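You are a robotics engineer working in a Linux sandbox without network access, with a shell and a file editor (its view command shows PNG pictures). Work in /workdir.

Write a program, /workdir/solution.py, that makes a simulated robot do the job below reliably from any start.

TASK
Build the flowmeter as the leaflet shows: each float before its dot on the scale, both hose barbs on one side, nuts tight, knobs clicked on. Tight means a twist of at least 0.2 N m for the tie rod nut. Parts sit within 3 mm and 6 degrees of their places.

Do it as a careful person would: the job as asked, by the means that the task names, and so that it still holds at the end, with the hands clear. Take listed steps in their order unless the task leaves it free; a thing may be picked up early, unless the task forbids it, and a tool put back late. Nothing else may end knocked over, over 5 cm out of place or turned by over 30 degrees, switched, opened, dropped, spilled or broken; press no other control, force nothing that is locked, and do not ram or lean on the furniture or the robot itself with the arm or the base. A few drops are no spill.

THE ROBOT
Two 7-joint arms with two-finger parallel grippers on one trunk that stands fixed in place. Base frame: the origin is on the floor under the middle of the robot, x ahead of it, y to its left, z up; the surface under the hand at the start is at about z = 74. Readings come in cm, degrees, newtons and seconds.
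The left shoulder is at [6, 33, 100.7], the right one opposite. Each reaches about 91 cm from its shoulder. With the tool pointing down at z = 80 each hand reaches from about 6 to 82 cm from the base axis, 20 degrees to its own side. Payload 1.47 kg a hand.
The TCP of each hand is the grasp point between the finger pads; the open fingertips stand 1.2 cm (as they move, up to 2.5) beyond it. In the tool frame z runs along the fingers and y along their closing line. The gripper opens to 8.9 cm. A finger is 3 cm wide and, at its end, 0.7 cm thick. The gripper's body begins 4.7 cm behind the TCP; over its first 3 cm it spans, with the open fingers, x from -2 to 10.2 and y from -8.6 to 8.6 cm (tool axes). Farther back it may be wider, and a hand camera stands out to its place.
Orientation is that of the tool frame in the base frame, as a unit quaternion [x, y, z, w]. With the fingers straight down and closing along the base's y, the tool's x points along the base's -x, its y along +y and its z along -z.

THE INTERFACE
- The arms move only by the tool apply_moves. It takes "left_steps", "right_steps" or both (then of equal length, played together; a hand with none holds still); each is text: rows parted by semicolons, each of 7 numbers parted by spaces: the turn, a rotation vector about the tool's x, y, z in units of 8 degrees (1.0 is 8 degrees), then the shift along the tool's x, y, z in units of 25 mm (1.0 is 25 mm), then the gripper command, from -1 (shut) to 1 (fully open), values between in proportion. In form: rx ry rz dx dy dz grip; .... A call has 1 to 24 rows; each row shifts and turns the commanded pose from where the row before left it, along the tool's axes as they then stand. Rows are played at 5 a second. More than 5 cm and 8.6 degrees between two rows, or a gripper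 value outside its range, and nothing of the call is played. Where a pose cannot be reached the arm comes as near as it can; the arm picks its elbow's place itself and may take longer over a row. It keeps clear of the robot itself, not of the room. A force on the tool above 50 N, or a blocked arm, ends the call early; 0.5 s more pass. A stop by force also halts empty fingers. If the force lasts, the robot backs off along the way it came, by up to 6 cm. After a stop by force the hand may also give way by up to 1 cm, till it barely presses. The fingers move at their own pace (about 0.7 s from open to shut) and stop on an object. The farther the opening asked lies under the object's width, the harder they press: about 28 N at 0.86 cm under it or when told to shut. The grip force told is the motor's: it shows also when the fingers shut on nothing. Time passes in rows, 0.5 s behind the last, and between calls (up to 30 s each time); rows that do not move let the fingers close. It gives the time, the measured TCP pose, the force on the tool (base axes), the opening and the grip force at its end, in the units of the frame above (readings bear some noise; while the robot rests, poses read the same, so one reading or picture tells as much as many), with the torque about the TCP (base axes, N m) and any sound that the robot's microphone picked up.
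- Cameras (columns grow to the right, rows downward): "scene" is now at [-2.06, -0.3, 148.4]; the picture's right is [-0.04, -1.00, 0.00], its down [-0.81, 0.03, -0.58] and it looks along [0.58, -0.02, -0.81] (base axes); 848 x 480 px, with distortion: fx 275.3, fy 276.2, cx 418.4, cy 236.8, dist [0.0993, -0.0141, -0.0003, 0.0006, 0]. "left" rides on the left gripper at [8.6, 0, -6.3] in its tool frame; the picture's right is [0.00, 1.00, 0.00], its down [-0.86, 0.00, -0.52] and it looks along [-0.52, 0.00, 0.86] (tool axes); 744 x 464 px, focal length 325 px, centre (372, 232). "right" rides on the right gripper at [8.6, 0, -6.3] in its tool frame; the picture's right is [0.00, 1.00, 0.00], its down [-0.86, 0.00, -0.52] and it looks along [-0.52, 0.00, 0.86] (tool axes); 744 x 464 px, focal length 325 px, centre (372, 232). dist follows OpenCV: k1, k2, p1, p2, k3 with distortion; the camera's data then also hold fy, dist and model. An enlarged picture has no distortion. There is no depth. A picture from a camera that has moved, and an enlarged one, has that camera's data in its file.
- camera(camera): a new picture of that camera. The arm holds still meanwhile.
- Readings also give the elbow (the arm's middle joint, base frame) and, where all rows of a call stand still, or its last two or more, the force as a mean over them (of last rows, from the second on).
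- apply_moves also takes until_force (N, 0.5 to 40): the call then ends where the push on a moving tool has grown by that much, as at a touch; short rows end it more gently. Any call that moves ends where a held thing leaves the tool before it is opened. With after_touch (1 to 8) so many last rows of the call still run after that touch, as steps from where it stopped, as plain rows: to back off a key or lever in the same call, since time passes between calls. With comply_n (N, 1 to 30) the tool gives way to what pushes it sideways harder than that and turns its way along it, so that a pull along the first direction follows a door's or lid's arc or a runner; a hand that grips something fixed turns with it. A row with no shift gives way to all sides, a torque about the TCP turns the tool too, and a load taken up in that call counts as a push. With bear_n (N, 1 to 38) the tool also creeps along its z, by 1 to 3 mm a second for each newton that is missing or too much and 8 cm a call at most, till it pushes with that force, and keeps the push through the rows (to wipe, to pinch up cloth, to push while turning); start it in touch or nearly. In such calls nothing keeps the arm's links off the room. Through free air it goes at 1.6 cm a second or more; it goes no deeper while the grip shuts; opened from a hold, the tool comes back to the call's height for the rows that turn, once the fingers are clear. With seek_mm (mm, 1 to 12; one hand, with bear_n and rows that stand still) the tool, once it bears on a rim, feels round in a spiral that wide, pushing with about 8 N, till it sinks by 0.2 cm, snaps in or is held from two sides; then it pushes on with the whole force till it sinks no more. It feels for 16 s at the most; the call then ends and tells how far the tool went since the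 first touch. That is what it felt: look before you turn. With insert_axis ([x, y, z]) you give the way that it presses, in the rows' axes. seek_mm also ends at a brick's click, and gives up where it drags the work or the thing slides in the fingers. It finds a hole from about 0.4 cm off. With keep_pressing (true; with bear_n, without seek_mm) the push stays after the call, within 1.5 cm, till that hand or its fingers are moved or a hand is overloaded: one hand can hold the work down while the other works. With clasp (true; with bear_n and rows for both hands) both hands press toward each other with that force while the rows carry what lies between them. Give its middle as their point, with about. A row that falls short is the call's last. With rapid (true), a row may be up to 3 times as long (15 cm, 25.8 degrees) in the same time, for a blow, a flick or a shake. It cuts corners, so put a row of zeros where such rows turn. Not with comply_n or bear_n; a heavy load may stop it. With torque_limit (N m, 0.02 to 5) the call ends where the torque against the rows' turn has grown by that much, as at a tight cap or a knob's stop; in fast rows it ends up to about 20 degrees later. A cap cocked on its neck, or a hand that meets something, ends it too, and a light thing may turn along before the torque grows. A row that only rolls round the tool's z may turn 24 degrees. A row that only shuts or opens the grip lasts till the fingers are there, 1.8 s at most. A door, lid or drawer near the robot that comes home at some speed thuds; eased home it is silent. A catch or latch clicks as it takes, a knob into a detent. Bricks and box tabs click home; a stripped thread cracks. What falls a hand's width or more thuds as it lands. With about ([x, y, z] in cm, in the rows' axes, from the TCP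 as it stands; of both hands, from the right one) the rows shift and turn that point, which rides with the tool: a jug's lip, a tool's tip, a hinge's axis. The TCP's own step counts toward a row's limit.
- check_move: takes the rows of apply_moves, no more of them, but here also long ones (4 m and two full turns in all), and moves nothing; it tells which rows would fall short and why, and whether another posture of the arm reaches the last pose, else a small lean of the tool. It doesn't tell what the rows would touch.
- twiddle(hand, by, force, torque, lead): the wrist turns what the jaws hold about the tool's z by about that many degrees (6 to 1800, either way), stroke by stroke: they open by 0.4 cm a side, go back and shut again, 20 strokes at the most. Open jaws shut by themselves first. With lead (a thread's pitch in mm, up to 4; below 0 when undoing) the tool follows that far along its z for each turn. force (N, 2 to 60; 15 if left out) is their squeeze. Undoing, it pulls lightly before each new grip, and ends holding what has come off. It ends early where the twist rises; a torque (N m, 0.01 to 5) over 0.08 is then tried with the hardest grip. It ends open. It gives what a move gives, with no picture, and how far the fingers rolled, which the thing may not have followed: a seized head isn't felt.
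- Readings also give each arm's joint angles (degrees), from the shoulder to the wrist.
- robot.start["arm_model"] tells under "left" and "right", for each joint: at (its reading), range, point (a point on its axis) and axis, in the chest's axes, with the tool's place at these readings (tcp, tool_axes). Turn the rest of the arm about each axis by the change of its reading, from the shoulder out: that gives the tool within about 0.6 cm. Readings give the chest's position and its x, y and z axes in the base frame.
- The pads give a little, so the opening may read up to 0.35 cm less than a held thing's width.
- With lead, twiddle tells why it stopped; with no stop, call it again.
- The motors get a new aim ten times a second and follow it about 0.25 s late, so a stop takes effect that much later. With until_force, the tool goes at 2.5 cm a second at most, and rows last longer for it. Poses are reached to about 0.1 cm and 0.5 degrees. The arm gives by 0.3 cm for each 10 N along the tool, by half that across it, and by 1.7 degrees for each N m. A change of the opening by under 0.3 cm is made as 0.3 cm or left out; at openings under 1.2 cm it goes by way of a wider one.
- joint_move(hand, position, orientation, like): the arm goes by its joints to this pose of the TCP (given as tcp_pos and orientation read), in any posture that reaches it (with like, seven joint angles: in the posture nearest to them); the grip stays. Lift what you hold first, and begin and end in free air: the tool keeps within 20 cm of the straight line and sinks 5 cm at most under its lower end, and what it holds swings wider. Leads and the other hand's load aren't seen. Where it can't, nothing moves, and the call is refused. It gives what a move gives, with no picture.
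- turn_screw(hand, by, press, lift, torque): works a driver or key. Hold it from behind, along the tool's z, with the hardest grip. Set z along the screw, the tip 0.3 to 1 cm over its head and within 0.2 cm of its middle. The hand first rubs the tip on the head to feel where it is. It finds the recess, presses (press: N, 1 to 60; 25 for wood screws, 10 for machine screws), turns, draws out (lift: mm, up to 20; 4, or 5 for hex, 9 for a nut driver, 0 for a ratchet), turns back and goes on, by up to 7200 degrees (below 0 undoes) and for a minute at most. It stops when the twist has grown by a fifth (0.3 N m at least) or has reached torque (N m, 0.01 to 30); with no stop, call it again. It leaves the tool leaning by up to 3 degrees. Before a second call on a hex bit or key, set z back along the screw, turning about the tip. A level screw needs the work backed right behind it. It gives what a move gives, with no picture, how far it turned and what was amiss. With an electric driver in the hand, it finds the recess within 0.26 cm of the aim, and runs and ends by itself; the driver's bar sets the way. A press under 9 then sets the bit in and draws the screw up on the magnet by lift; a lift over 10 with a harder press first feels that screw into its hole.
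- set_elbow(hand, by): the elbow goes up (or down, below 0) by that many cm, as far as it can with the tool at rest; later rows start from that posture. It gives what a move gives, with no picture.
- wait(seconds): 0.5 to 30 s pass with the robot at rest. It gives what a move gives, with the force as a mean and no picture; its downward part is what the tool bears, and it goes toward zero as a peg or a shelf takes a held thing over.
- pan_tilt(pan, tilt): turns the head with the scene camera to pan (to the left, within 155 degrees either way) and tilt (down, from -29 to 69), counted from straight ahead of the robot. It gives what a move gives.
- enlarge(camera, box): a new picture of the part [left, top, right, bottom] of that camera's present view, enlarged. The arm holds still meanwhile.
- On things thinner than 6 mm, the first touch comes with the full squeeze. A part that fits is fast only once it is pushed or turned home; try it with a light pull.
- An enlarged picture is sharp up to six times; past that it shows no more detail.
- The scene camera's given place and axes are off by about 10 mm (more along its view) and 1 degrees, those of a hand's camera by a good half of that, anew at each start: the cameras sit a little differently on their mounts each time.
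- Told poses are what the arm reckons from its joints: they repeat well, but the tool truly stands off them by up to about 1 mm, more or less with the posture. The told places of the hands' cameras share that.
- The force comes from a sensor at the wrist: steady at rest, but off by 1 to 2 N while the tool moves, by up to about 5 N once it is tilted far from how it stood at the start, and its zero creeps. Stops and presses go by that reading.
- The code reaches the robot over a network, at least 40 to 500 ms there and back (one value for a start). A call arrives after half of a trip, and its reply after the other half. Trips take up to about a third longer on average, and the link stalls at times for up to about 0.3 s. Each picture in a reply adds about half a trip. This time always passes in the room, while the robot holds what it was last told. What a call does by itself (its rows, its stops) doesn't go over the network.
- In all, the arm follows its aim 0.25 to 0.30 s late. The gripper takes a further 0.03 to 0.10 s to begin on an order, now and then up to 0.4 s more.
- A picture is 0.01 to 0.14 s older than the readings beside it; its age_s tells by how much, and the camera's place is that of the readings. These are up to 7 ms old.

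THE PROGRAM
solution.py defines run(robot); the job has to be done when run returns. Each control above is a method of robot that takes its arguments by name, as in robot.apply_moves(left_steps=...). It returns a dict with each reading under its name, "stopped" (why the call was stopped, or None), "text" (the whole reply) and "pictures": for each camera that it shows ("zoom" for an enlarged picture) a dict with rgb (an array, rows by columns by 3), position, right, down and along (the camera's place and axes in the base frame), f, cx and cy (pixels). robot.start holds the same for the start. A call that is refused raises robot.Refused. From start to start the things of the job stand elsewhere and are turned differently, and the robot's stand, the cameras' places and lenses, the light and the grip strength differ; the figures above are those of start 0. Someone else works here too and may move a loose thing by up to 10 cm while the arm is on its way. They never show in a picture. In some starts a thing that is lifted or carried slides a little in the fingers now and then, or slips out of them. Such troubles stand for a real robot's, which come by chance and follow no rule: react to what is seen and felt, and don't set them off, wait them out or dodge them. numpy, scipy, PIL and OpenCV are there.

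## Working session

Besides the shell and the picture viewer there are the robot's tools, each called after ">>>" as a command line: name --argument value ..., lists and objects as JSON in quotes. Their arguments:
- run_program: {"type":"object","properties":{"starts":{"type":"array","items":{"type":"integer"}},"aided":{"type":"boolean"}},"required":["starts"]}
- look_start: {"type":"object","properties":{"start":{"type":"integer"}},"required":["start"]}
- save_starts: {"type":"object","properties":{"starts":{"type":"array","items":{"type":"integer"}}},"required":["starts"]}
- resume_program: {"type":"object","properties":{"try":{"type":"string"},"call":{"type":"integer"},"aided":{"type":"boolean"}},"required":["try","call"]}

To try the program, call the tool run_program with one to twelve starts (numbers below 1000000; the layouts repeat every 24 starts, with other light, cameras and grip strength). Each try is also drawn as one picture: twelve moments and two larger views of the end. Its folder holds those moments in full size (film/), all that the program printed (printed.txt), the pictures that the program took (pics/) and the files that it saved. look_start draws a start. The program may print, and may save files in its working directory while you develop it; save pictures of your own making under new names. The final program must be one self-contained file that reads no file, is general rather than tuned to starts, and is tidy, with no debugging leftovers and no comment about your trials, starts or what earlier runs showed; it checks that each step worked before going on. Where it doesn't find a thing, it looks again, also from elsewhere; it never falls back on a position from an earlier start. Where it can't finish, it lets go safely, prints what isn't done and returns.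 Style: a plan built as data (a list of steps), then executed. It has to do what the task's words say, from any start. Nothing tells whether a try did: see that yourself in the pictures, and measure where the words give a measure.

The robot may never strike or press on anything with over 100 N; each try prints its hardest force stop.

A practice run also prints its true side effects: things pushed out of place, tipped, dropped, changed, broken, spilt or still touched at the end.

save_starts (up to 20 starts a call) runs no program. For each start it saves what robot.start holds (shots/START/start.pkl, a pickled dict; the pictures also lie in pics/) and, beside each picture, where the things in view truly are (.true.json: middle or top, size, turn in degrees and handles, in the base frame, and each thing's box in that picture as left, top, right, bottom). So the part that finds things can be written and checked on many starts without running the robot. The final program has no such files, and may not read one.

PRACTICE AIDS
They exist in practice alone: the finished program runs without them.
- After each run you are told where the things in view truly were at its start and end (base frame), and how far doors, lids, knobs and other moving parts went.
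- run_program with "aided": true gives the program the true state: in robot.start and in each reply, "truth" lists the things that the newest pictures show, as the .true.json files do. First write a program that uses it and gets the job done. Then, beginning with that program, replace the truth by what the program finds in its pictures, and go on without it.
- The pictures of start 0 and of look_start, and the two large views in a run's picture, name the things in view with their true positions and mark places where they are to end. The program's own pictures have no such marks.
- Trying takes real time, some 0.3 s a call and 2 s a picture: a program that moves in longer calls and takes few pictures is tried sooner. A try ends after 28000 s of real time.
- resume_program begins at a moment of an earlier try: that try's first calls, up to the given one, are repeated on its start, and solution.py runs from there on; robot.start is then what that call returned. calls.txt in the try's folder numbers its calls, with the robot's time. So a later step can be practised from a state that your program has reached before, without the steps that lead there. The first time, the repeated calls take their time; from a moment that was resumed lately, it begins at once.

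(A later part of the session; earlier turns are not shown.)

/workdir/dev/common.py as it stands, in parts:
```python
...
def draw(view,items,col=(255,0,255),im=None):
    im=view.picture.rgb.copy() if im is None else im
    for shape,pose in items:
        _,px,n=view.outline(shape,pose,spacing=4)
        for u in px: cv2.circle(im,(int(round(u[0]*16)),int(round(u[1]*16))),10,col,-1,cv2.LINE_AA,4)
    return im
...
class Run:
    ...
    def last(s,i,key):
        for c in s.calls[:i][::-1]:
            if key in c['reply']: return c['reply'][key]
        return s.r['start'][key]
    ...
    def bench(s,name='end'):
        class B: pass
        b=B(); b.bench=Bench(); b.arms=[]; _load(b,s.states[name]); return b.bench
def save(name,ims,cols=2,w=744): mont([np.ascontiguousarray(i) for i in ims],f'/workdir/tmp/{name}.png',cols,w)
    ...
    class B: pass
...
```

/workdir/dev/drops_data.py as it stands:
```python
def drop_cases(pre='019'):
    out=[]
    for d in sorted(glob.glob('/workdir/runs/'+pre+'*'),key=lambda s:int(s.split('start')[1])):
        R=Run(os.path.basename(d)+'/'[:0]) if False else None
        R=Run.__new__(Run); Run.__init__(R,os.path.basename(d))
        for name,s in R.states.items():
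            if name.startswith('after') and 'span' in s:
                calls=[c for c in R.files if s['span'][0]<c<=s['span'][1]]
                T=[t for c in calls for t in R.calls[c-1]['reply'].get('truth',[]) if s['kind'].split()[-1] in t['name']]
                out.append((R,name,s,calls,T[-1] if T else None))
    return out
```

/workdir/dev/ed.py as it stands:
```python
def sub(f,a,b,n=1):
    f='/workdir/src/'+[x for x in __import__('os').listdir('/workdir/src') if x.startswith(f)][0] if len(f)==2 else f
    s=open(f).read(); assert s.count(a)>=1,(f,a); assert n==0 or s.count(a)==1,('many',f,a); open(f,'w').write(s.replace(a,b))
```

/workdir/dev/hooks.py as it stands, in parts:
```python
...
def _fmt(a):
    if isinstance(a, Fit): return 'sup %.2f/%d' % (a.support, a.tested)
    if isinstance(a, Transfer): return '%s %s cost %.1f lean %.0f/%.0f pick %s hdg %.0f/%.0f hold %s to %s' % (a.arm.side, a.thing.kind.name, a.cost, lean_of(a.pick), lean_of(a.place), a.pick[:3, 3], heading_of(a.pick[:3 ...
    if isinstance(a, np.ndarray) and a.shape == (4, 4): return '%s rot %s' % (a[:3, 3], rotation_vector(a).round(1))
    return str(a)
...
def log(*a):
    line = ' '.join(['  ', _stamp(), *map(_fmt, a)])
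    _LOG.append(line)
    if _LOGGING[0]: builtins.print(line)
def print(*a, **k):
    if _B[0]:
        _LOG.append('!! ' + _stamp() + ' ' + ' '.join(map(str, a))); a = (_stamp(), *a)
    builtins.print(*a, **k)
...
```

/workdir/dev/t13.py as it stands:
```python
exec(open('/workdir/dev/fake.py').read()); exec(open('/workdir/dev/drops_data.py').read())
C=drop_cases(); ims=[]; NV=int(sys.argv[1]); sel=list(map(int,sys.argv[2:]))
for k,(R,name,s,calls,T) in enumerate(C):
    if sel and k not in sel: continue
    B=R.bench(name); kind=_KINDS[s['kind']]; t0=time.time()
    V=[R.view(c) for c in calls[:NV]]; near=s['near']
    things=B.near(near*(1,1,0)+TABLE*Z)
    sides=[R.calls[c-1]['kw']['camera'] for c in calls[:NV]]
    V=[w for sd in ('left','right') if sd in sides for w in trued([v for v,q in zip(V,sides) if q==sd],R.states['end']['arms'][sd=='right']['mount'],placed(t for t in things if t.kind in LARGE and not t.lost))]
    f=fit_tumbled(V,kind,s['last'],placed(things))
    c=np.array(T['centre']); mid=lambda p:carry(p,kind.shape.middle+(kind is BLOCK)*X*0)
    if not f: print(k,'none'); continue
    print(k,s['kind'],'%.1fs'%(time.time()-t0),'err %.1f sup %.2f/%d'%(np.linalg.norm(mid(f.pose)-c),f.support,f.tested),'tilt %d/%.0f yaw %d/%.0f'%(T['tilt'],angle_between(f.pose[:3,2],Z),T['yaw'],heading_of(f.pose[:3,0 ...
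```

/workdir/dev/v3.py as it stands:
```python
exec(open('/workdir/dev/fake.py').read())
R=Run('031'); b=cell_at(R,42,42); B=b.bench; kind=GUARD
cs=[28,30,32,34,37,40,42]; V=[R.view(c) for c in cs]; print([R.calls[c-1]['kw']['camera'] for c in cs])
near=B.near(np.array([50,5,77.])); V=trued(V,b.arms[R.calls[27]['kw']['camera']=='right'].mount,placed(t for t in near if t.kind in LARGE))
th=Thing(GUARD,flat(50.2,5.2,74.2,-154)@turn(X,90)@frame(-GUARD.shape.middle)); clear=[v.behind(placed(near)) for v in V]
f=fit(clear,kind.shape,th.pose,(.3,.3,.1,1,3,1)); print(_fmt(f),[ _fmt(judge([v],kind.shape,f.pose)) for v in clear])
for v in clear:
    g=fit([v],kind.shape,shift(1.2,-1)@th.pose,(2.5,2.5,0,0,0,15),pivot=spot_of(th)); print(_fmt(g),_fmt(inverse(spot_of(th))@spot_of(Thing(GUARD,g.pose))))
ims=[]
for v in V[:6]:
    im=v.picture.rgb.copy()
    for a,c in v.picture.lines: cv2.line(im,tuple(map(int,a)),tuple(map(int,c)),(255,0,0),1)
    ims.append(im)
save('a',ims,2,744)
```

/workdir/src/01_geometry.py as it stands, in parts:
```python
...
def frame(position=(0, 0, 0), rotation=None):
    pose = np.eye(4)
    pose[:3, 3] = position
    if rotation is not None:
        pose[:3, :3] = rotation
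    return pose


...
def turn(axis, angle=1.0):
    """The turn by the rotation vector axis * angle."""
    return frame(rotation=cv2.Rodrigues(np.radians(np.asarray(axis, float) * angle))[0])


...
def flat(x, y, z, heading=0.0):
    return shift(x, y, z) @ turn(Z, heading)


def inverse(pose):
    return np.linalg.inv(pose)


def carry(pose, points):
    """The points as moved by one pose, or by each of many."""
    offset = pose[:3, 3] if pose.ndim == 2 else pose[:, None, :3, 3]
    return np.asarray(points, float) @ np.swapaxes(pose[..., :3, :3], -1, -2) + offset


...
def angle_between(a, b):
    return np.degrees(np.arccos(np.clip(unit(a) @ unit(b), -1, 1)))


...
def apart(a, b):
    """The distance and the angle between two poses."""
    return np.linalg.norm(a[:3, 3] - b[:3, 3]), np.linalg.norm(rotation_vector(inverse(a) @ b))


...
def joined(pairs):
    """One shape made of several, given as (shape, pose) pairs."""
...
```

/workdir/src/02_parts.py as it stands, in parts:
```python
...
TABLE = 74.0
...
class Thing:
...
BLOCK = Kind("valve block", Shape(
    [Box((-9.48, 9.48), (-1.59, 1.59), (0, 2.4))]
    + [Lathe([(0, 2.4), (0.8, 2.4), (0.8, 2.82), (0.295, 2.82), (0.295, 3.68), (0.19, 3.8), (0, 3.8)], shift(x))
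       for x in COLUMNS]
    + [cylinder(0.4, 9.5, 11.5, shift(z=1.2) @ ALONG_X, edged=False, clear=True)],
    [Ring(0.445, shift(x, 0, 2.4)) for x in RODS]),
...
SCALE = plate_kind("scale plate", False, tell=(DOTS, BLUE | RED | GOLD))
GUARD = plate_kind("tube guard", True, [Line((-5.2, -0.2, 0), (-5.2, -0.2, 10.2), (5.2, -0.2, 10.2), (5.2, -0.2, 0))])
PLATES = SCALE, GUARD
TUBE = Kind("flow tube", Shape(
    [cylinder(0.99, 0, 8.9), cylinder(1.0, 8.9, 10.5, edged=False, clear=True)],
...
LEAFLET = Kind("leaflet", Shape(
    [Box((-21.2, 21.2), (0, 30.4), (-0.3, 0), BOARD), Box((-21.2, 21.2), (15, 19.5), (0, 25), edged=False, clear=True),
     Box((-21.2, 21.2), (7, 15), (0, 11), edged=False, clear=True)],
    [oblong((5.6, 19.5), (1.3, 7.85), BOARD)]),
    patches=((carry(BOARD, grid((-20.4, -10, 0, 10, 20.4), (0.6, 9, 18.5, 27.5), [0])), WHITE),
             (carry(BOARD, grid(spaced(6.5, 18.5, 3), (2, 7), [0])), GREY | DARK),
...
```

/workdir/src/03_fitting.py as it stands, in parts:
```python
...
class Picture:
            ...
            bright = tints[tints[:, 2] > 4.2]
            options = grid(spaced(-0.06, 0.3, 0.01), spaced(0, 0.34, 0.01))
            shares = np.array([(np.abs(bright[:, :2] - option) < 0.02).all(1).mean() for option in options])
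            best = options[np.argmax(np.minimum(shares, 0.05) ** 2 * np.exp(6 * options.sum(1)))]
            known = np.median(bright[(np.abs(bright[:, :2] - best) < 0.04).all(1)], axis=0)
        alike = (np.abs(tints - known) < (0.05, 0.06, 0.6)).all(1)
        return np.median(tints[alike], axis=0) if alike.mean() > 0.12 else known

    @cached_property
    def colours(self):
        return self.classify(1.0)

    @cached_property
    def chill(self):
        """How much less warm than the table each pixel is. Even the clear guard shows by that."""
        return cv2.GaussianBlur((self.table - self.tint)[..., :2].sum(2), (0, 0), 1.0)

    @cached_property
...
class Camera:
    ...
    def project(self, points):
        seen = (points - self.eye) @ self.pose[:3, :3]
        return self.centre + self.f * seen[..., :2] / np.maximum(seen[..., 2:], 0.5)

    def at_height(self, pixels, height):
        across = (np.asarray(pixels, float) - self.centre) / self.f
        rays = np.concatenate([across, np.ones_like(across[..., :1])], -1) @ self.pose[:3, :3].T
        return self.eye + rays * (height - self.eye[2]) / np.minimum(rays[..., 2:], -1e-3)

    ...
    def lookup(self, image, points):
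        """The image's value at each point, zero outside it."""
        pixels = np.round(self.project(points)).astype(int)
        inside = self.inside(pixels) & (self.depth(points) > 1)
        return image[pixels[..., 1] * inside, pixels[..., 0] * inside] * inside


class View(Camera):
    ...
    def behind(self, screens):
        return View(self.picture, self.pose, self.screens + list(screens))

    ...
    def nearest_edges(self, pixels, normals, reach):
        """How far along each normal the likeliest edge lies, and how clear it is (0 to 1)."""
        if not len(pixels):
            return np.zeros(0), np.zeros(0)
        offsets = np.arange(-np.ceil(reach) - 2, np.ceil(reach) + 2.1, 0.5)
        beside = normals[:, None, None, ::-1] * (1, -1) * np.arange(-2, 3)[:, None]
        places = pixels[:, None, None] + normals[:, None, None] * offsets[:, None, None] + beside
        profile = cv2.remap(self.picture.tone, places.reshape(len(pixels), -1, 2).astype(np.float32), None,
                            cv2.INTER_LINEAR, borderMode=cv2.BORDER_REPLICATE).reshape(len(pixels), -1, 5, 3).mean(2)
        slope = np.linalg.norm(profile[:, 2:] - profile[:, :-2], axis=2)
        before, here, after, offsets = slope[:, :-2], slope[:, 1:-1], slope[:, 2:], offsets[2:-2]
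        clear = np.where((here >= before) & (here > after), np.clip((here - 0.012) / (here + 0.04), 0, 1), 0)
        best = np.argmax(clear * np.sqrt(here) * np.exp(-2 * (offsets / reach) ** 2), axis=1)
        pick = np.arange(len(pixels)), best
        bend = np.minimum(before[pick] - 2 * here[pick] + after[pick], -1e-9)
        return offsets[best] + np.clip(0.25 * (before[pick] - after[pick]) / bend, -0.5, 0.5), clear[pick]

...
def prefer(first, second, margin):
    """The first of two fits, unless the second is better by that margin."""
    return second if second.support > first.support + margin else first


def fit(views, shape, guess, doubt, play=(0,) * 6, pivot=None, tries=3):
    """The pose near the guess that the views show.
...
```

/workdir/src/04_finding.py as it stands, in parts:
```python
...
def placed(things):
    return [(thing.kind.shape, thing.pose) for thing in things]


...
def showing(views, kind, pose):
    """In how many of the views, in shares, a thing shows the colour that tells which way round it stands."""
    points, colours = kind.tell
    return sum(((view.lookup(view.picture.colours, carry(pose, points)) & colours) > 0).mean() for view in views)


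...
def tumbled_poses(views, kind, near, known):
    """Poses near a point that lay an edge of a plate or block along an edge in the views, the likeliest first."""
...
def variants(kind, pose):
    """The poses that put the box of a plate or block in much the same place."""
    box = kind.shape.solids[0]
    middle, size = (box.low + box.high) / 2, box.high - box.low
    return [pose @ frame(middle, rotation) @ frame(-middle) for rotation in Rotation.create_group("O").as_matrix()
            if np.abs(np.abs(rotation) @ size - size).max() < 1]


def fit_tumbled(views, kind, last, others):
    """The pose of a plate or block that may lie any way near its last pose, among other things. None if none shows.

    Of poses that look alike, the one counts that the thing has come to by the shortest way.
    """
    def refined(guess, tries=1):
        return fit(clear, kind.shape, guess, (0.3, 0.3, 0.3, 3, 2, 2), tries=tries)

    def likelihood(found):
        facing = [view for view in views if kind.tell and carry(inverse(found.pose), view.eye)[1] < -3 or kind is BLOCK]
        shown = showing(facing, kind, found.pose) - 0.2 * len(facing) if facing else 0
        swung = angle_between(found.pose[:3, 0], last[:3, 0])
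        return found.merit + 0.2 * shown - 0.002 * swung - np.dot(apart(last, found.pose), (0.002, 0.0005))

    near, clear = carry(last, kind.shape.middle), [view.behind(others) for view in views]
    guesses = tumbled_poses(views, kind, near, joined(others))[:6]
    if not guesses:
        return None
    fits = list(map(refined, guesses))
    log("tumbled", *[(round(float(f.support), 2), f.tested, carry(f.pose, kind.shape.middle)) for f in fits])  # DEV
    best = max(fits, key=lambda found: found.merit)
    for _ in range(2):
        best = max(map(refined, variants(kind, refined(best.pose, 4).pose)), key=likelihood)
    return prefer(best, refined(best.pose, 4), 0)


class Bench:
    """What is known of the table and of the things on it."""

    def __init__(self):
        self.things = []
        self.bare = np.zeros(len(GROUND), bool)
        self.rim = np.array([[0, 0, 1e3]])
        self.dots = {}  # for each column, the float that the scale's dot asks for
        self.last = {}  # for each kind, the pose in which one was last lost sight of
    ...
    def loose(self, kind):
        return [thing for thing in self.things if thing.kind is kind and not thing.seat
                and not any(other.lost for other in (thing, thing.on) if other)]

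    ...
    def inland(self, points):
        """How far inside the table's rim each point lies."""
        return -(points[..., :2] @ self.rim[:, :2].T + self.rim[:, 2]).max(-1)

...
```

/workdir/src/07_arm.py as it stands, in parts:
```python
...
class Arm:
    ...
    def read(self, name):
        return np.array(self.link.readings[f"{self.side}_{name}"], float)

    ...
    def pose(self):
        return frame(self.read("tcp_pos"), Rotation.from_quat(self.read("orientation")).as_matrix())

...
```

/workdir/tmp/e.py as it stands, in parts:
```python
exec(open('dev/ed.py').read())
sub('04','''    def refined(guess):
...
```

View /workdir/tmp/a.png

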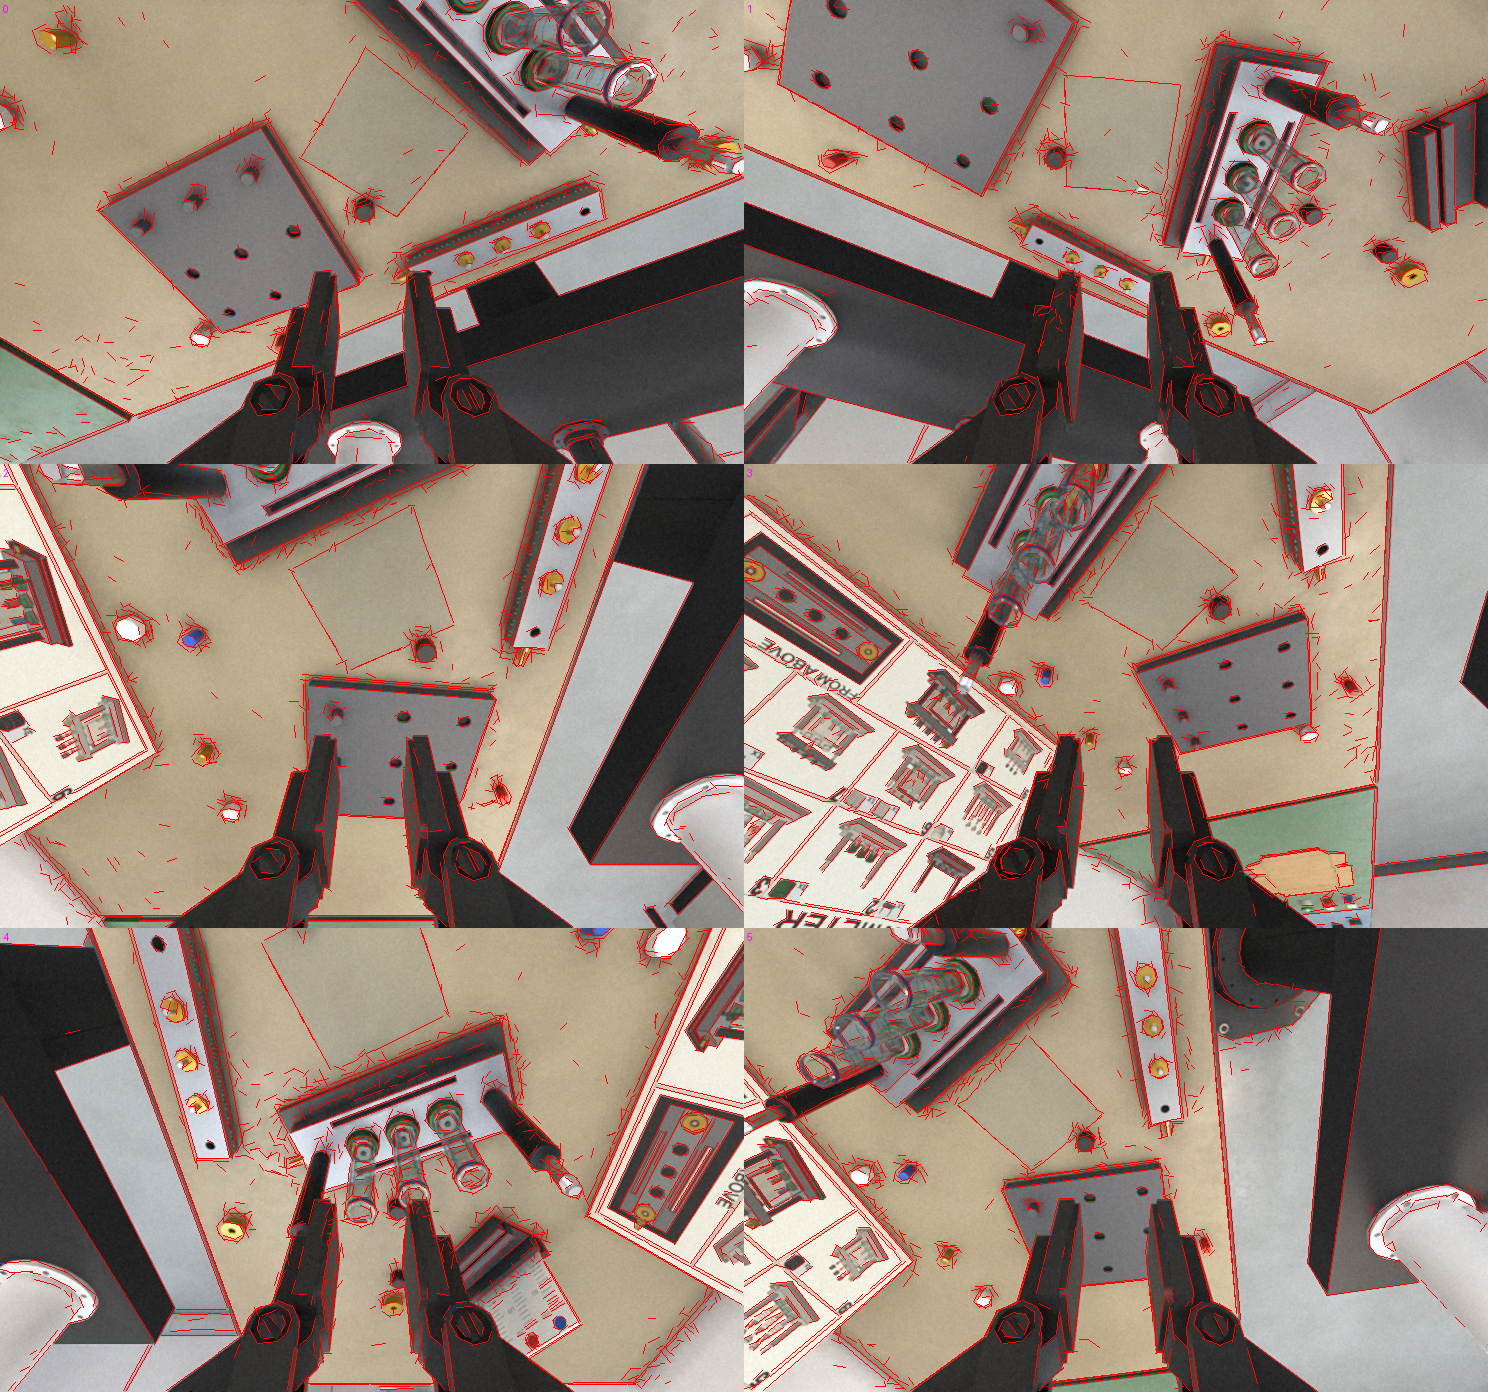

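```bash
cd /workdir && python - <<'E'
exec(open('dev/ed.py').read())
sub('03','''    @cached_property
    def lines(self):''','''    def heed_chill(self):
        """From now on, faint steps in warmth count as edges too."""
        self.tone, self.maps = np.dstack([self.tone[..., :3], 5 * np.clip(self.chill, -0.06, 0.14)]), {}

    @cached_property
    def lines(self):''')
sub('03','''borderMode=cv2.BORDER_REPLICATE).reshape(len(pixels), -1, 5, 3).mean(2)''','''borderMode=cv2.BORDER_REPLICATE).reshape(*places.shape[:3], -1).mean(2)''')
s=open('dev/v3.py').read()
s=s.replace("th=Thing(GUARD","[v.picture.heed_chill() for v in V]\nth=Thing(GUARD")
s=s[:s.index('ims=[]')]+"save('a',[draw(v,[(kind.shape,f.pose)])[:330,150:600] for v in clear[:4]],2,900)\n"
open('dev/v3.py','w').write(s)
E
python dev/v3.py
```

```text
['left', 'left', 'left', 'left', 'left', 'left', 'left']
sup 0.56/1479 ['sup 0.39/250', 'sup 0.59/225', 'sup 0.64/258', 'sup 0.55/230', 'sup 0.60/204', 'sup 0.57/214', 'sup 0.51/98']
sup 0.58/250 [ 0.086 -0.126  0.   ] rot [0. 0. 0.]
sup 0.62/224 [0.032 0.021 0.   ] rot [ 0.   0.  -0.1]
sup 0.57/256 [ 0.003 -0.034  0.   ] rot [ 0.   0.  -0.2]
sup 0.54/230 [ 0.022 -0.035  0.   ] rot [ 0.  0. -0.]
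sup 0.61/202 [-0.093 -0.048  0.   ] rot [ 0.   0.  -0.5]
sup 0.56/208 [-0.042 -0.085  0.   ] rot [ 0.  0. -0.]
sup 0.71/98 [-0.043 -0.092  0.   ] rot [ 0.   0.  -0.4]
```

View /workdir/tmp/a.png

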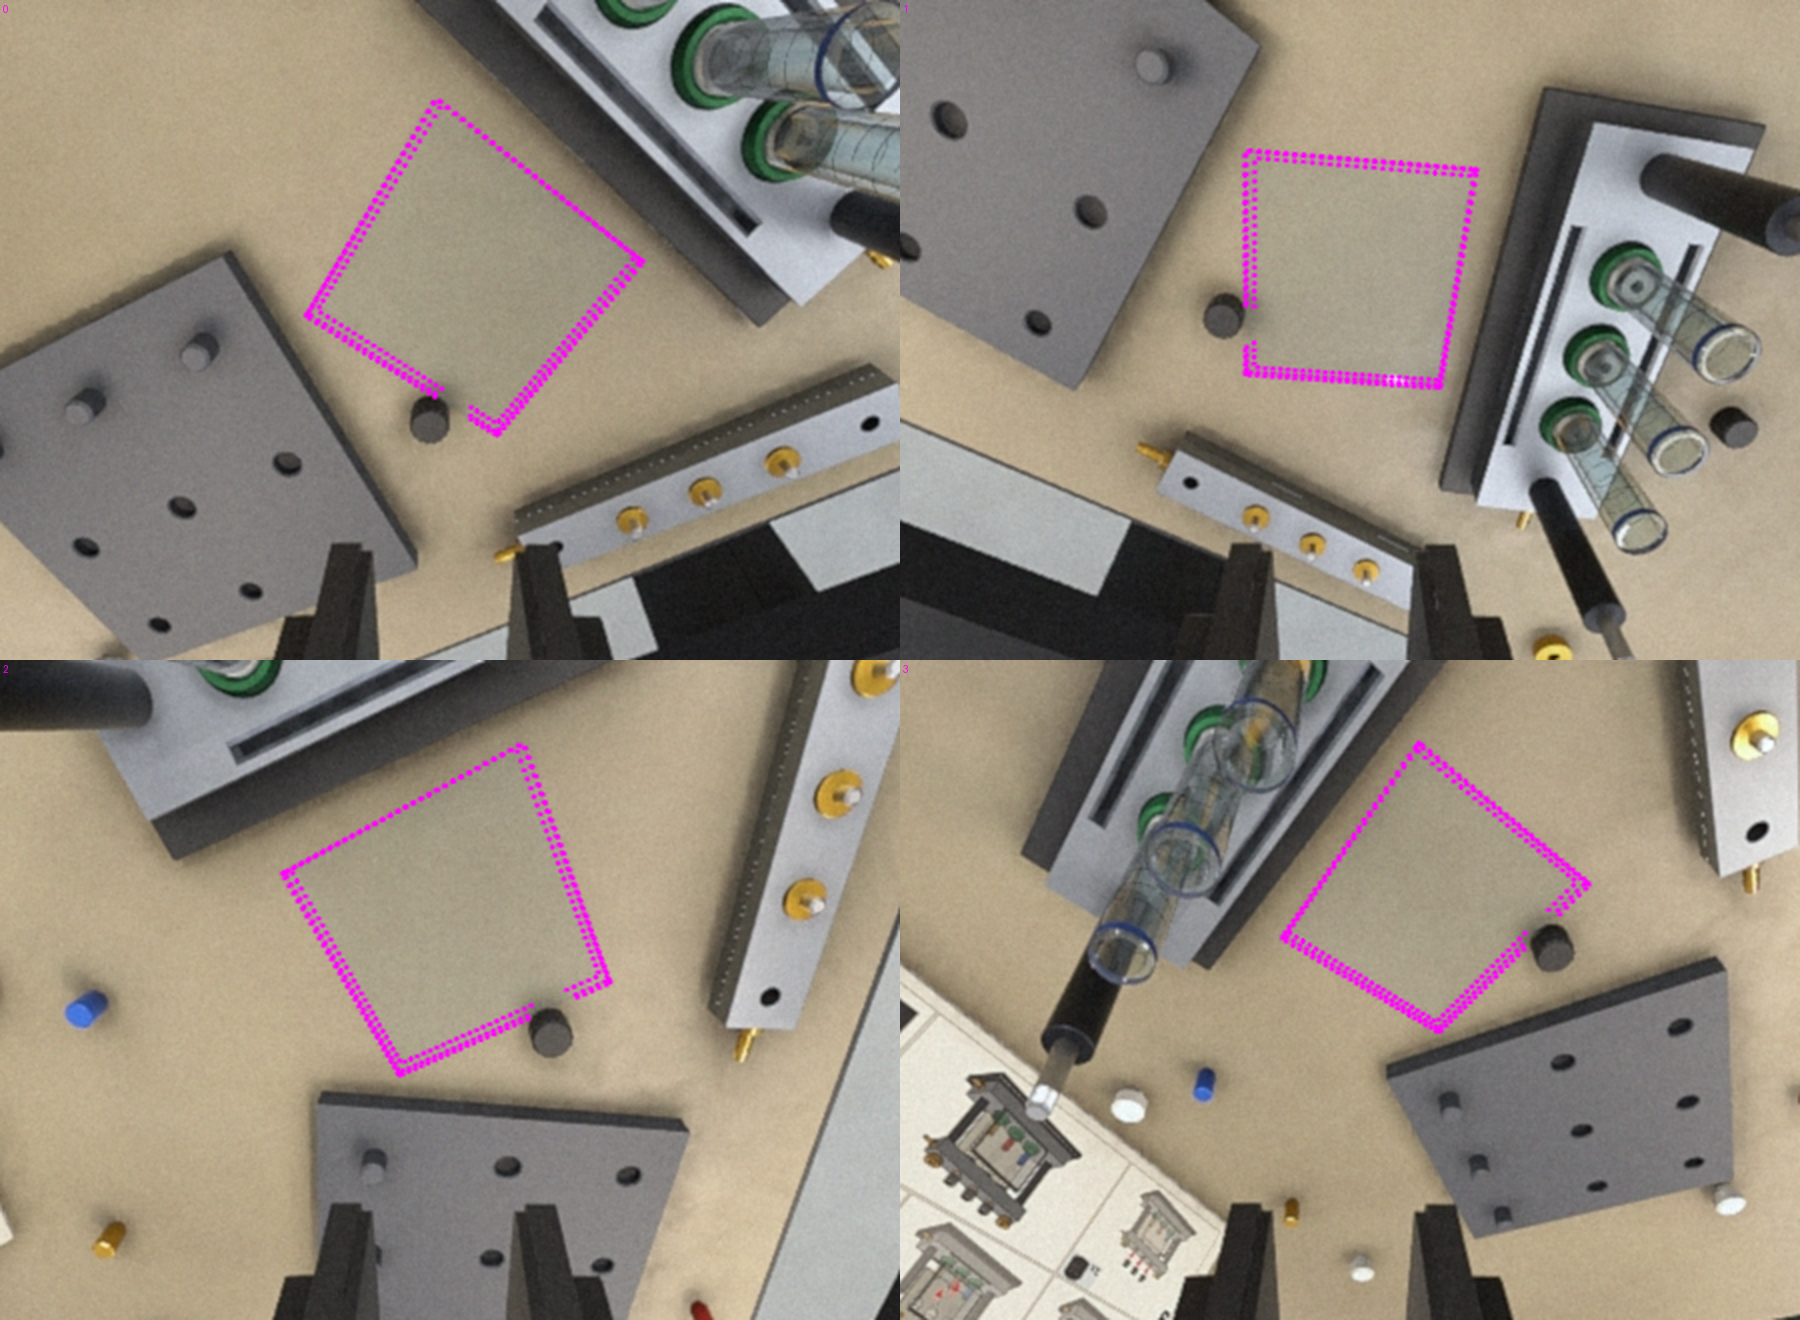

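```bash
cd /workdir && python - <<'E'
exec(open('dev/ed.py').read())
s=open('src/04_finding.py').read()
a=s.index('def fit_tumbled'); b=s.index('class Bench:')
s=s[:a]+'''def fit_tumbled(views, kind, last, bench):
    """The pose of a plate or block that may lie any way near its last pose, among other things. None if none shows.

    Of poses that look alike, the one counts that the thing has come to by the shortest way.
    """
    def refined(guess, tries=1):
        found = fit(clear, kind.shape if kind is BLOCK else SLAB, guess, (0.3, 0.3, 0.3, 3, 2, 2), tries=tries)
        return replace(found, support=found.support * min(1, 1.25 * cover(found.pose)))

    def cover(pose):
        """How much of the table behind a thing in that pose is truly covered by something."""
        points, covered = carry(pose, kind.shape.cloud), [np.full(len(kind.shape.cloud) // 3, 0.5)]
        for view in clear:
            table = (view.lookup(view.colours, points) > 0) & (bench.inland(view.at_height(view.project(points), TABLE)) > 0)
            covered.append(view.lookup(view.picture.chill, points[table]) > 0.02)
        return np.concatenate(covered).mean()

    def likelihood(found):
        facing = [view for view in views if kind.tell and carry(inverse(found.pose), view.eye)[1] < -3 or kind is BLOCK]
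        shown = showing(facing, kind, found.pose) - 0.2 * len(facing) if facing else 0
        swung = angle_between(found.pose[:3, 0], last[:3, 0])
        return found.merit + 0.2 * shown - 0.002 * swung - np.dot(apart(last, found.pose), (0.002, 0.0005))

    near = carry(last, kind.shape.middle)
    others = placed(bench.near(np.append(near[:2], TABLE)))
    clear = [view.behind(others) for view in views]
    views = [view.behind(placed(bench.loose(LEAFLET))) for view in views]
    guesses = tumbled_poses(views, kind, near, joined(others))
    fits = [refined(guess) for guess in [guess for guess in guesses if cover(guess) > 0.45][:6]]
    if not fits:
        return None
    log("tumbled", *[(round(float(f.support), 2), f.tested, round(float(cover(f.pose)), 2), carry(f.pose, kind.shape.middle)) for f in fits])  # DEV
    best = max(fits, key=lambda found: found.merit)
    for _ in range(2):
        best = max(map(refined, variants(kind, refined(best.pose, 4).pose)), key=likelihood)
    return prefer(best, refined(best.pose, 4), 0)


'''+s[b:]
open('src/04_finding.py','w').write(s)
sub('02','PLATES = SCALE, GUARD\n','PLATES, SLAB = (SCALE, GUARD), SCALE.shape\n')
s=open('dev/t13.py').read()
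s=s.replace("    f=fit_tumbled(V,kind,s['last'],placed(things))","    [v.picture.heed_chill() for v in V]\n    f=fit_tumbled(V,kind,s['last'],B)").replace(r"\((0\.\d+, \d+)",r"\((0\.\d+, \d+, [\d.]+)")
s=s.replace("C=drop_cases();","C=drop_cases(); R=Run('031'); C+=[(R,'end',dict(kind='tube guard',near=np.array([50.,5,75]),last=R.calls[27]['state']['lasts']['tube guard']),cs,dict(centre=[50.2,5.2,74.2],tilt=90,yaw=-154)) for cs in ([28,30,32],[28,30,32,34],[34,37,40,42])];")
open('dev/t13.py','w').write(s)
E
(python dev/t13.py 4 27 28 29 4 11 14 19 22 5 0 2 7 9 12 > tmp/o1 2>&1 &  python dev/t13.py 4 13 15 17 20 23 25 1 3 6 8 21 > tmp/o2 2>&1; wait); cut -c1-200 tmp/o1 tmp/o2
```

```text
0 scale plate 11.6s err 0.1 sup 0.80/465 tilt 0/0 yaw 66/67 swung -18 | 0.8, 465, 0.94 0.77, 465, 0.94 0.28, 399, 0.5 0.27, 344, 0.5 0.36, 342, 0.5 0.29, 390, 0.5
2 scale plate 9.6s err 0.5 sup 0.54/327 tilt 0/5 yaw -1/-1 swung -0 | 0.55, 327, 0.7 0.35, 363, 0.66 0.37, 352, 0.66 0.36, 321, 0.64 0.38, 352, 0.65 0.37, 358, 0.67
4 tube guard 11.1s err 0.6 sup 0.57/382 tilt 0/3 yaw -90/-90 swung 0 | 0.59, 390, 0.75 0.25, 265, 0.46 0.37, 456, 0.55 0.4, 471, 0.53 0.27, 462, 0.5 0.32, 357, 0.52
5 scale plate 11.7s err 11.3 sup 0.77/434 tilt 0/0 yaw -90/-89 swung 0 | 0.68, 396, 0.7 0.77, 435, 0.88 0.56, 417, 0.68 0.5, 533, 0.6 0.48, 439, 0.6 0.43, 401, 0.56
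7 scale plate 11.1s err 0.2 sup 0.59/335 tilt 22/23 yaw -150/-151 swung 0 | 0.58, 336, 0.65 0.27, 435, 0.47 0.28, 463, 0.5 0.27, 393, 0.5 0.26, 407, 0.5 0.27, 385, 0.48
9 scale plate 10.6s err 0.2 sup 0.49/389 tilt 9/9 yaw 113/113 swung 0 | 0.49, 389, 0.51 0.38, 357, 0.5 0.3, 418, 0.52 0.39, 333, 0.5 0.32, 453, 0.5 0.31, 317, 0.5
11 tube guard 8.6s err 1.4 sup 0.67/385 tilt 0/2 yaw -93/-93 swung -0 | 0.41, 263, 0.49 0.64, 404, 0.84 0.54, 354, 0.78 0.43, 428, 0.78 0.39, 418, 0.79 0.28, 472, 0.58
12 scale plate 9.3s err 0.2 sup 0.89/422 tilt 72/72 yaw -106/-106 swung 32 | 0.89, 423, 0.94 0.66, 421, 0.92 0.25, 396, 0.5 0.33, 384, 0.9 0.26, 380, 0.5 0.31, 409, 0.88
14 tube guard 10.0s err 0.4 sup 0.79/333 tilt 97/96 yaw -152/-153 swung 6 | 0.77, 336, 0.95 0.35, 436, 0.51 0.26, 429, 0.47 0.18, 335, 0.68 0.42, 403, 0.81 0.17, 341, 0.59
19 tube guard 10.3s err 22.2 sup 0.42/349 tilt 21/0 yaw -127/-116 swung -0 | 0.44, 257, 0.5 0.36, 480, 0.49 0.42, 356, 0.5 0.26, 387, 0.55 0.39, 403, 0.76 0.38, 316, 0.6
22 tube guard 11.9s err 0.1 sup 0.77/336 tilt 86/88 yaw -75/-75 swung 16 | 0.76, 333, 0.94 0.58, 360, 0.89 0.37, 339, 0.69 0.23, 437, 0.52 0.3, 446, 0.75 0.27, 128, 0.5
27 tube guard 6.2s err 0.1 sup 0.88/363 tilt 90/90 yaw -154/-154 swung -2 | 0.22, 298, 0.46 0.55, 342, 0.9 0.26, 372, 0.5
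28 tube guard 6.7s err 25.4 sup 0.35/413 tilt 90/90 yaw -154/-180 swung -2 | 0.35, 437, 0.72 0.37, 423, 0.83 0.26, 420, 0.5 0.31, 427, 0.5 0.36, 437, 0.8 0.28, 435, 0.66
29 tube guard 9.3s err 0.1 sup 0.88/374 tilt 90/90 yaw -154/-154 swung -2 | 0.69, 397, 0.9 0.27, 529, 0.5 0.26, 535, 0.46 0.37, 485, 0.61 0.27, 413, 0.43 0.2, 376, 0.43
1 valve block 22.3s err 0.1 sup 0.70/1247 tilt 14/13 yaw -138/-138 swung 31 | 0.68, 467, 0.85 0.78, 467, 0.9 0.62, 410, 0.79 0.54, 435, 0.85 0.39, 1218, 0.72 0.31, 1247, 0.73
3 valve block 20.3s err 0.2 sup 0.65/1088 tilt 16/16 yaw -121/-121 swung -107 | 0.42, 1098, 0.61 0.63, 1091, 0.72 0.37, 379, 0.62 0.26, 521, 0.61 0.11, 1120, 0.64 0.21, 1156, 0.67
6 valve block 23.4s err 0.4 sup 0.52/1216 tilt 8/11 yaw -117/-117 swung -24 | 0.47, 406, 0.79 0.52, 436, 0.83 0.46, 1205, 0.74 0.45, 414, 0.78 0.58, 453, 0.78 0.28, 1009, 0.73
8 valve block 21.5s err 0.5 sup 0.45/1168 tilt 0/19 yaw -159/-159 swung -9 | 0.44, 1164, 0.68 0.61, 415, 0.74 0.31, 615, 0.63 0.28, 536, 0.53 0.29, 671, 0.56 0.25, 581, 0.58
13 scale plate 10.0s err 0.1 sup 0.85/400 tilt 90/91 yaw 83/83 swung -16 | 0.85, 400, 0.94 0.39, 460, 0.68 0.35, 439, 0.67 0.41, 400, 0.72 0.31, 422, 0.48
15 scale plate 8.3s err 0.1 sup 0.81/366 tilt 105/105 yaw -171/-171 swung -13 | 0.81, 366, 0.93 0.69, 327, 0.93 0.66, 297, 0.92 0.47, 376, 0.91 0.25, 417, 0.53 0.29, 309, 0.5
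17 scale plate 7.8s err 0.3 sup 0.70/354 tilt 90/89 yaw -149/-149 swung 17 | 0.72, 356, 0.96 0.22, 375, 0.52 0.17, 325, 0.5 0.21, 392, 0.52 0.13, 302, 0.55
20 scale plate 7.7s err 0.1 sup 0.84/404 tilt 75/75 yaw -136/-136 swung -8 | 0.84, 405, 0.95 0.25, 439, 0.47 0.22, 433, 0.47 0.36, 266, 0.66
21 valve block 17.1s err 0.1 sup 0.83/652 tilt 90/90 yaw -135/-135 swung 0 | 0.82, 653, 0.9 0.41, 416, 0.52 0.34, 436, 0.52 0.18, 1195, 0.46 0.23, 1171, 0.59 0.18, 1250, 0.48
23 scale plate 9.2s err 0.2 sup 0.68/427 tilt 90/90 yaw -95/-95 swung -3 | 0.69, 427, 0.93 0.61, 437, 0.93 0.62, 345, 0.93 0.41, 332, 0.9 0.44, 376, 0.86 0.68, 361, 0.93
25 scale plate 7.8s err 0.1 sup 0.73/337 tilt 8/8 yaw -1/-1 swung -0 | 0.66, 333, 0.66 0.46, 396, 0.64 0.48, 369, 0.62 0.34, 304, 0.49 0.27, 318, 0.71 0.15, 274, 0.49
```

```bash
cd /workdir && python - <<'E'
exec(open('dev/ed.py').read())
sub('04','[np.full(len(kind.shape.cloud) // 3, 0.5)]','[np.full(len(kind.shape.cloud) // 3, 0.65)]')
sub('04','''    views = [view.behind(placed(bench.loose(LEAFLET))) for view in views]
    guesses = tumbled_poses(views, kind, near, joined(others))
    fits = [refined(guess) for guess in [guess for guess in guesses if cover(guess) > 0.45][:6]]
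''','''    fits = [refined(guess, 2) for some in (clear, [view.behind(placed(bench.loose(LEAFLET))) for view in views])
            for guess in [pose for pose in tumbled_poses(some, kind, near, joined(others)) if cover(pose) > 0.55][:4]]
''')
E
cat > dev/v4.py <<'E'
exec(open('/workdir/dev/fake.py').read()); exec(open('/workdir/dev/drops_data.py').read())
C=drop_cases(); ims=[]
for k in (19,11,4):
    R,name,s,calls,T=C[k]; B=R.bench(name); near=B.near(s['near']*(1,1,0)+TABLE*Z); V=[R.view(c).behind(placed(near)) for c in calls[:4]]
    [v.picture.heed_chill() for v in V]
    for sg in (1,-1):
        p=flat(*T['centre'],T['yaw'])@turn(X,sg*T['tilt'])@frame(-GUARD.shape.middle)
        fs=[fit(V,sh,p,(.3,.3,.3,3,2,2),tries=2) for sh in (SLAB,GUARD.shape)]; print(k,sg,[(_fmt(f),apart(p,f.pose)) for f in fs])
        if sg==1 or fs[0].support>best.support: best=fs[0]
    ims+=[draw(v,[(SLAB,best.pose)]) for v in V[:3]]
save('a',ims,3,660)
E
python dev/v4.py > tmp/o2 2>&1 & python dev/t13.py 4 28 11 19 9 4 > tmp/o1 2>&1; wait; cut -c1-220 tmp/o1 tmp/o2
```

```text
4 tube guard 13.8s err 0.6 sup 0.59/382 tilt 0/3 yaw -90/-90 swung 0 | 0.57, 358, 0.8 0.58, 401, 0.85 0.43, 322, 0.71 0.36, 293, 0.66 0.6, 390, 0.77 0.32, 265, 0.59 0.42, 456, 0.63 0.46, 471, 0.6
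9 scale plate 11.4s err 0.2 sup 0.63/389 tilt 9/9 yaw 113/113 swung 0 | 0.41, 437, 0.69 0.3, 430, 0.58 0.63, 389, 0.66 0.5, 357, 0.65 0.38, 418, 0.66 0.5, 333, 0.65
11 tube guard 13.0s err 0.1 sup 0.73/356 tilt 0/1 yaw -93/-93 swung -0 | 0.76, 358, 0.89 0.62, 343, 0.87 0.62, 363, 0.89 0.62, 354, 0.89 0.53, 263, 0.64 0.64, 404, 0.88 0.55, 354, 0.82 0.51, 438, 0.83
19 tube guard 11.7s err 22.1 sup 0.62/236 tilt 21/0 yaw -127/-115 swung -0 | 0.41, 403, 0.8 0.46, 373, 0.75 0.46, 356, 0.86 0.46, 353, 0.9 0.61, 267, 0.65 0.47, 480, 0.63 0.56, 336, 0.66 0.3, 387, 0.62
28 tube guard 14.1s err 0.0 sup 0.87/494 tilt 90/90 yaw -154/-154 swung -2 | 0.87, 494, 0.94 0.36, 437, 0.74 0.37, 423, 0.85 0.27, 420, 0.52 0.36, 437, 0.74 0.37, 423, 0.85 0.27, 420, 0.52 0.41, 427, 0.65
19 1 [('sup 0.35/331', (np.float64(0.16474665192695023), np.float64(1.5436518144180191))), ('sup 0.36/571', (np.float64(0.265825320512362), np.float64(2.11825614139381)))]
19 -1 [('sup 0.76/423', (np.float64(0.23956791804933225), np.float64(0.96192868299883))), ('sup 0.71/788', (np.float64(0.23030945072767667), np.float64(0.6543166729729227)))]
11 1 [('sup 0.76/357', (np.float64(0.08036706049928993), np.float64(0.5444071607105773))), ('sup 0.72/656', (np.float64(0.05683673052643147), np.float64(0.5731069707518904)))]
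11 -1 [('sup 0.76/357', (np.float64(0.08036706049928993), np.float64(0.5444071607105773))), ('sup 0.72/656', (np.float64(0.05683673052643147), np.float64(0.5731069707518904)))]
4 1 [('sup 0.73/394', (np.float64(0.1332011241550472), np.float64(0.5029045776745148))), ('sup 0.71/759', (np.float64(0.12987523364218112), np.float64(0.9118981547505112)))]
4 -1 [('sup 0.73/394', (np.float64(0.1332011241550472), np.float64(0.5029045776745148))), ('sup 0.71/759', (np.float64(0.12987523364218112), np.float64(0.9118981547505112)))]
```

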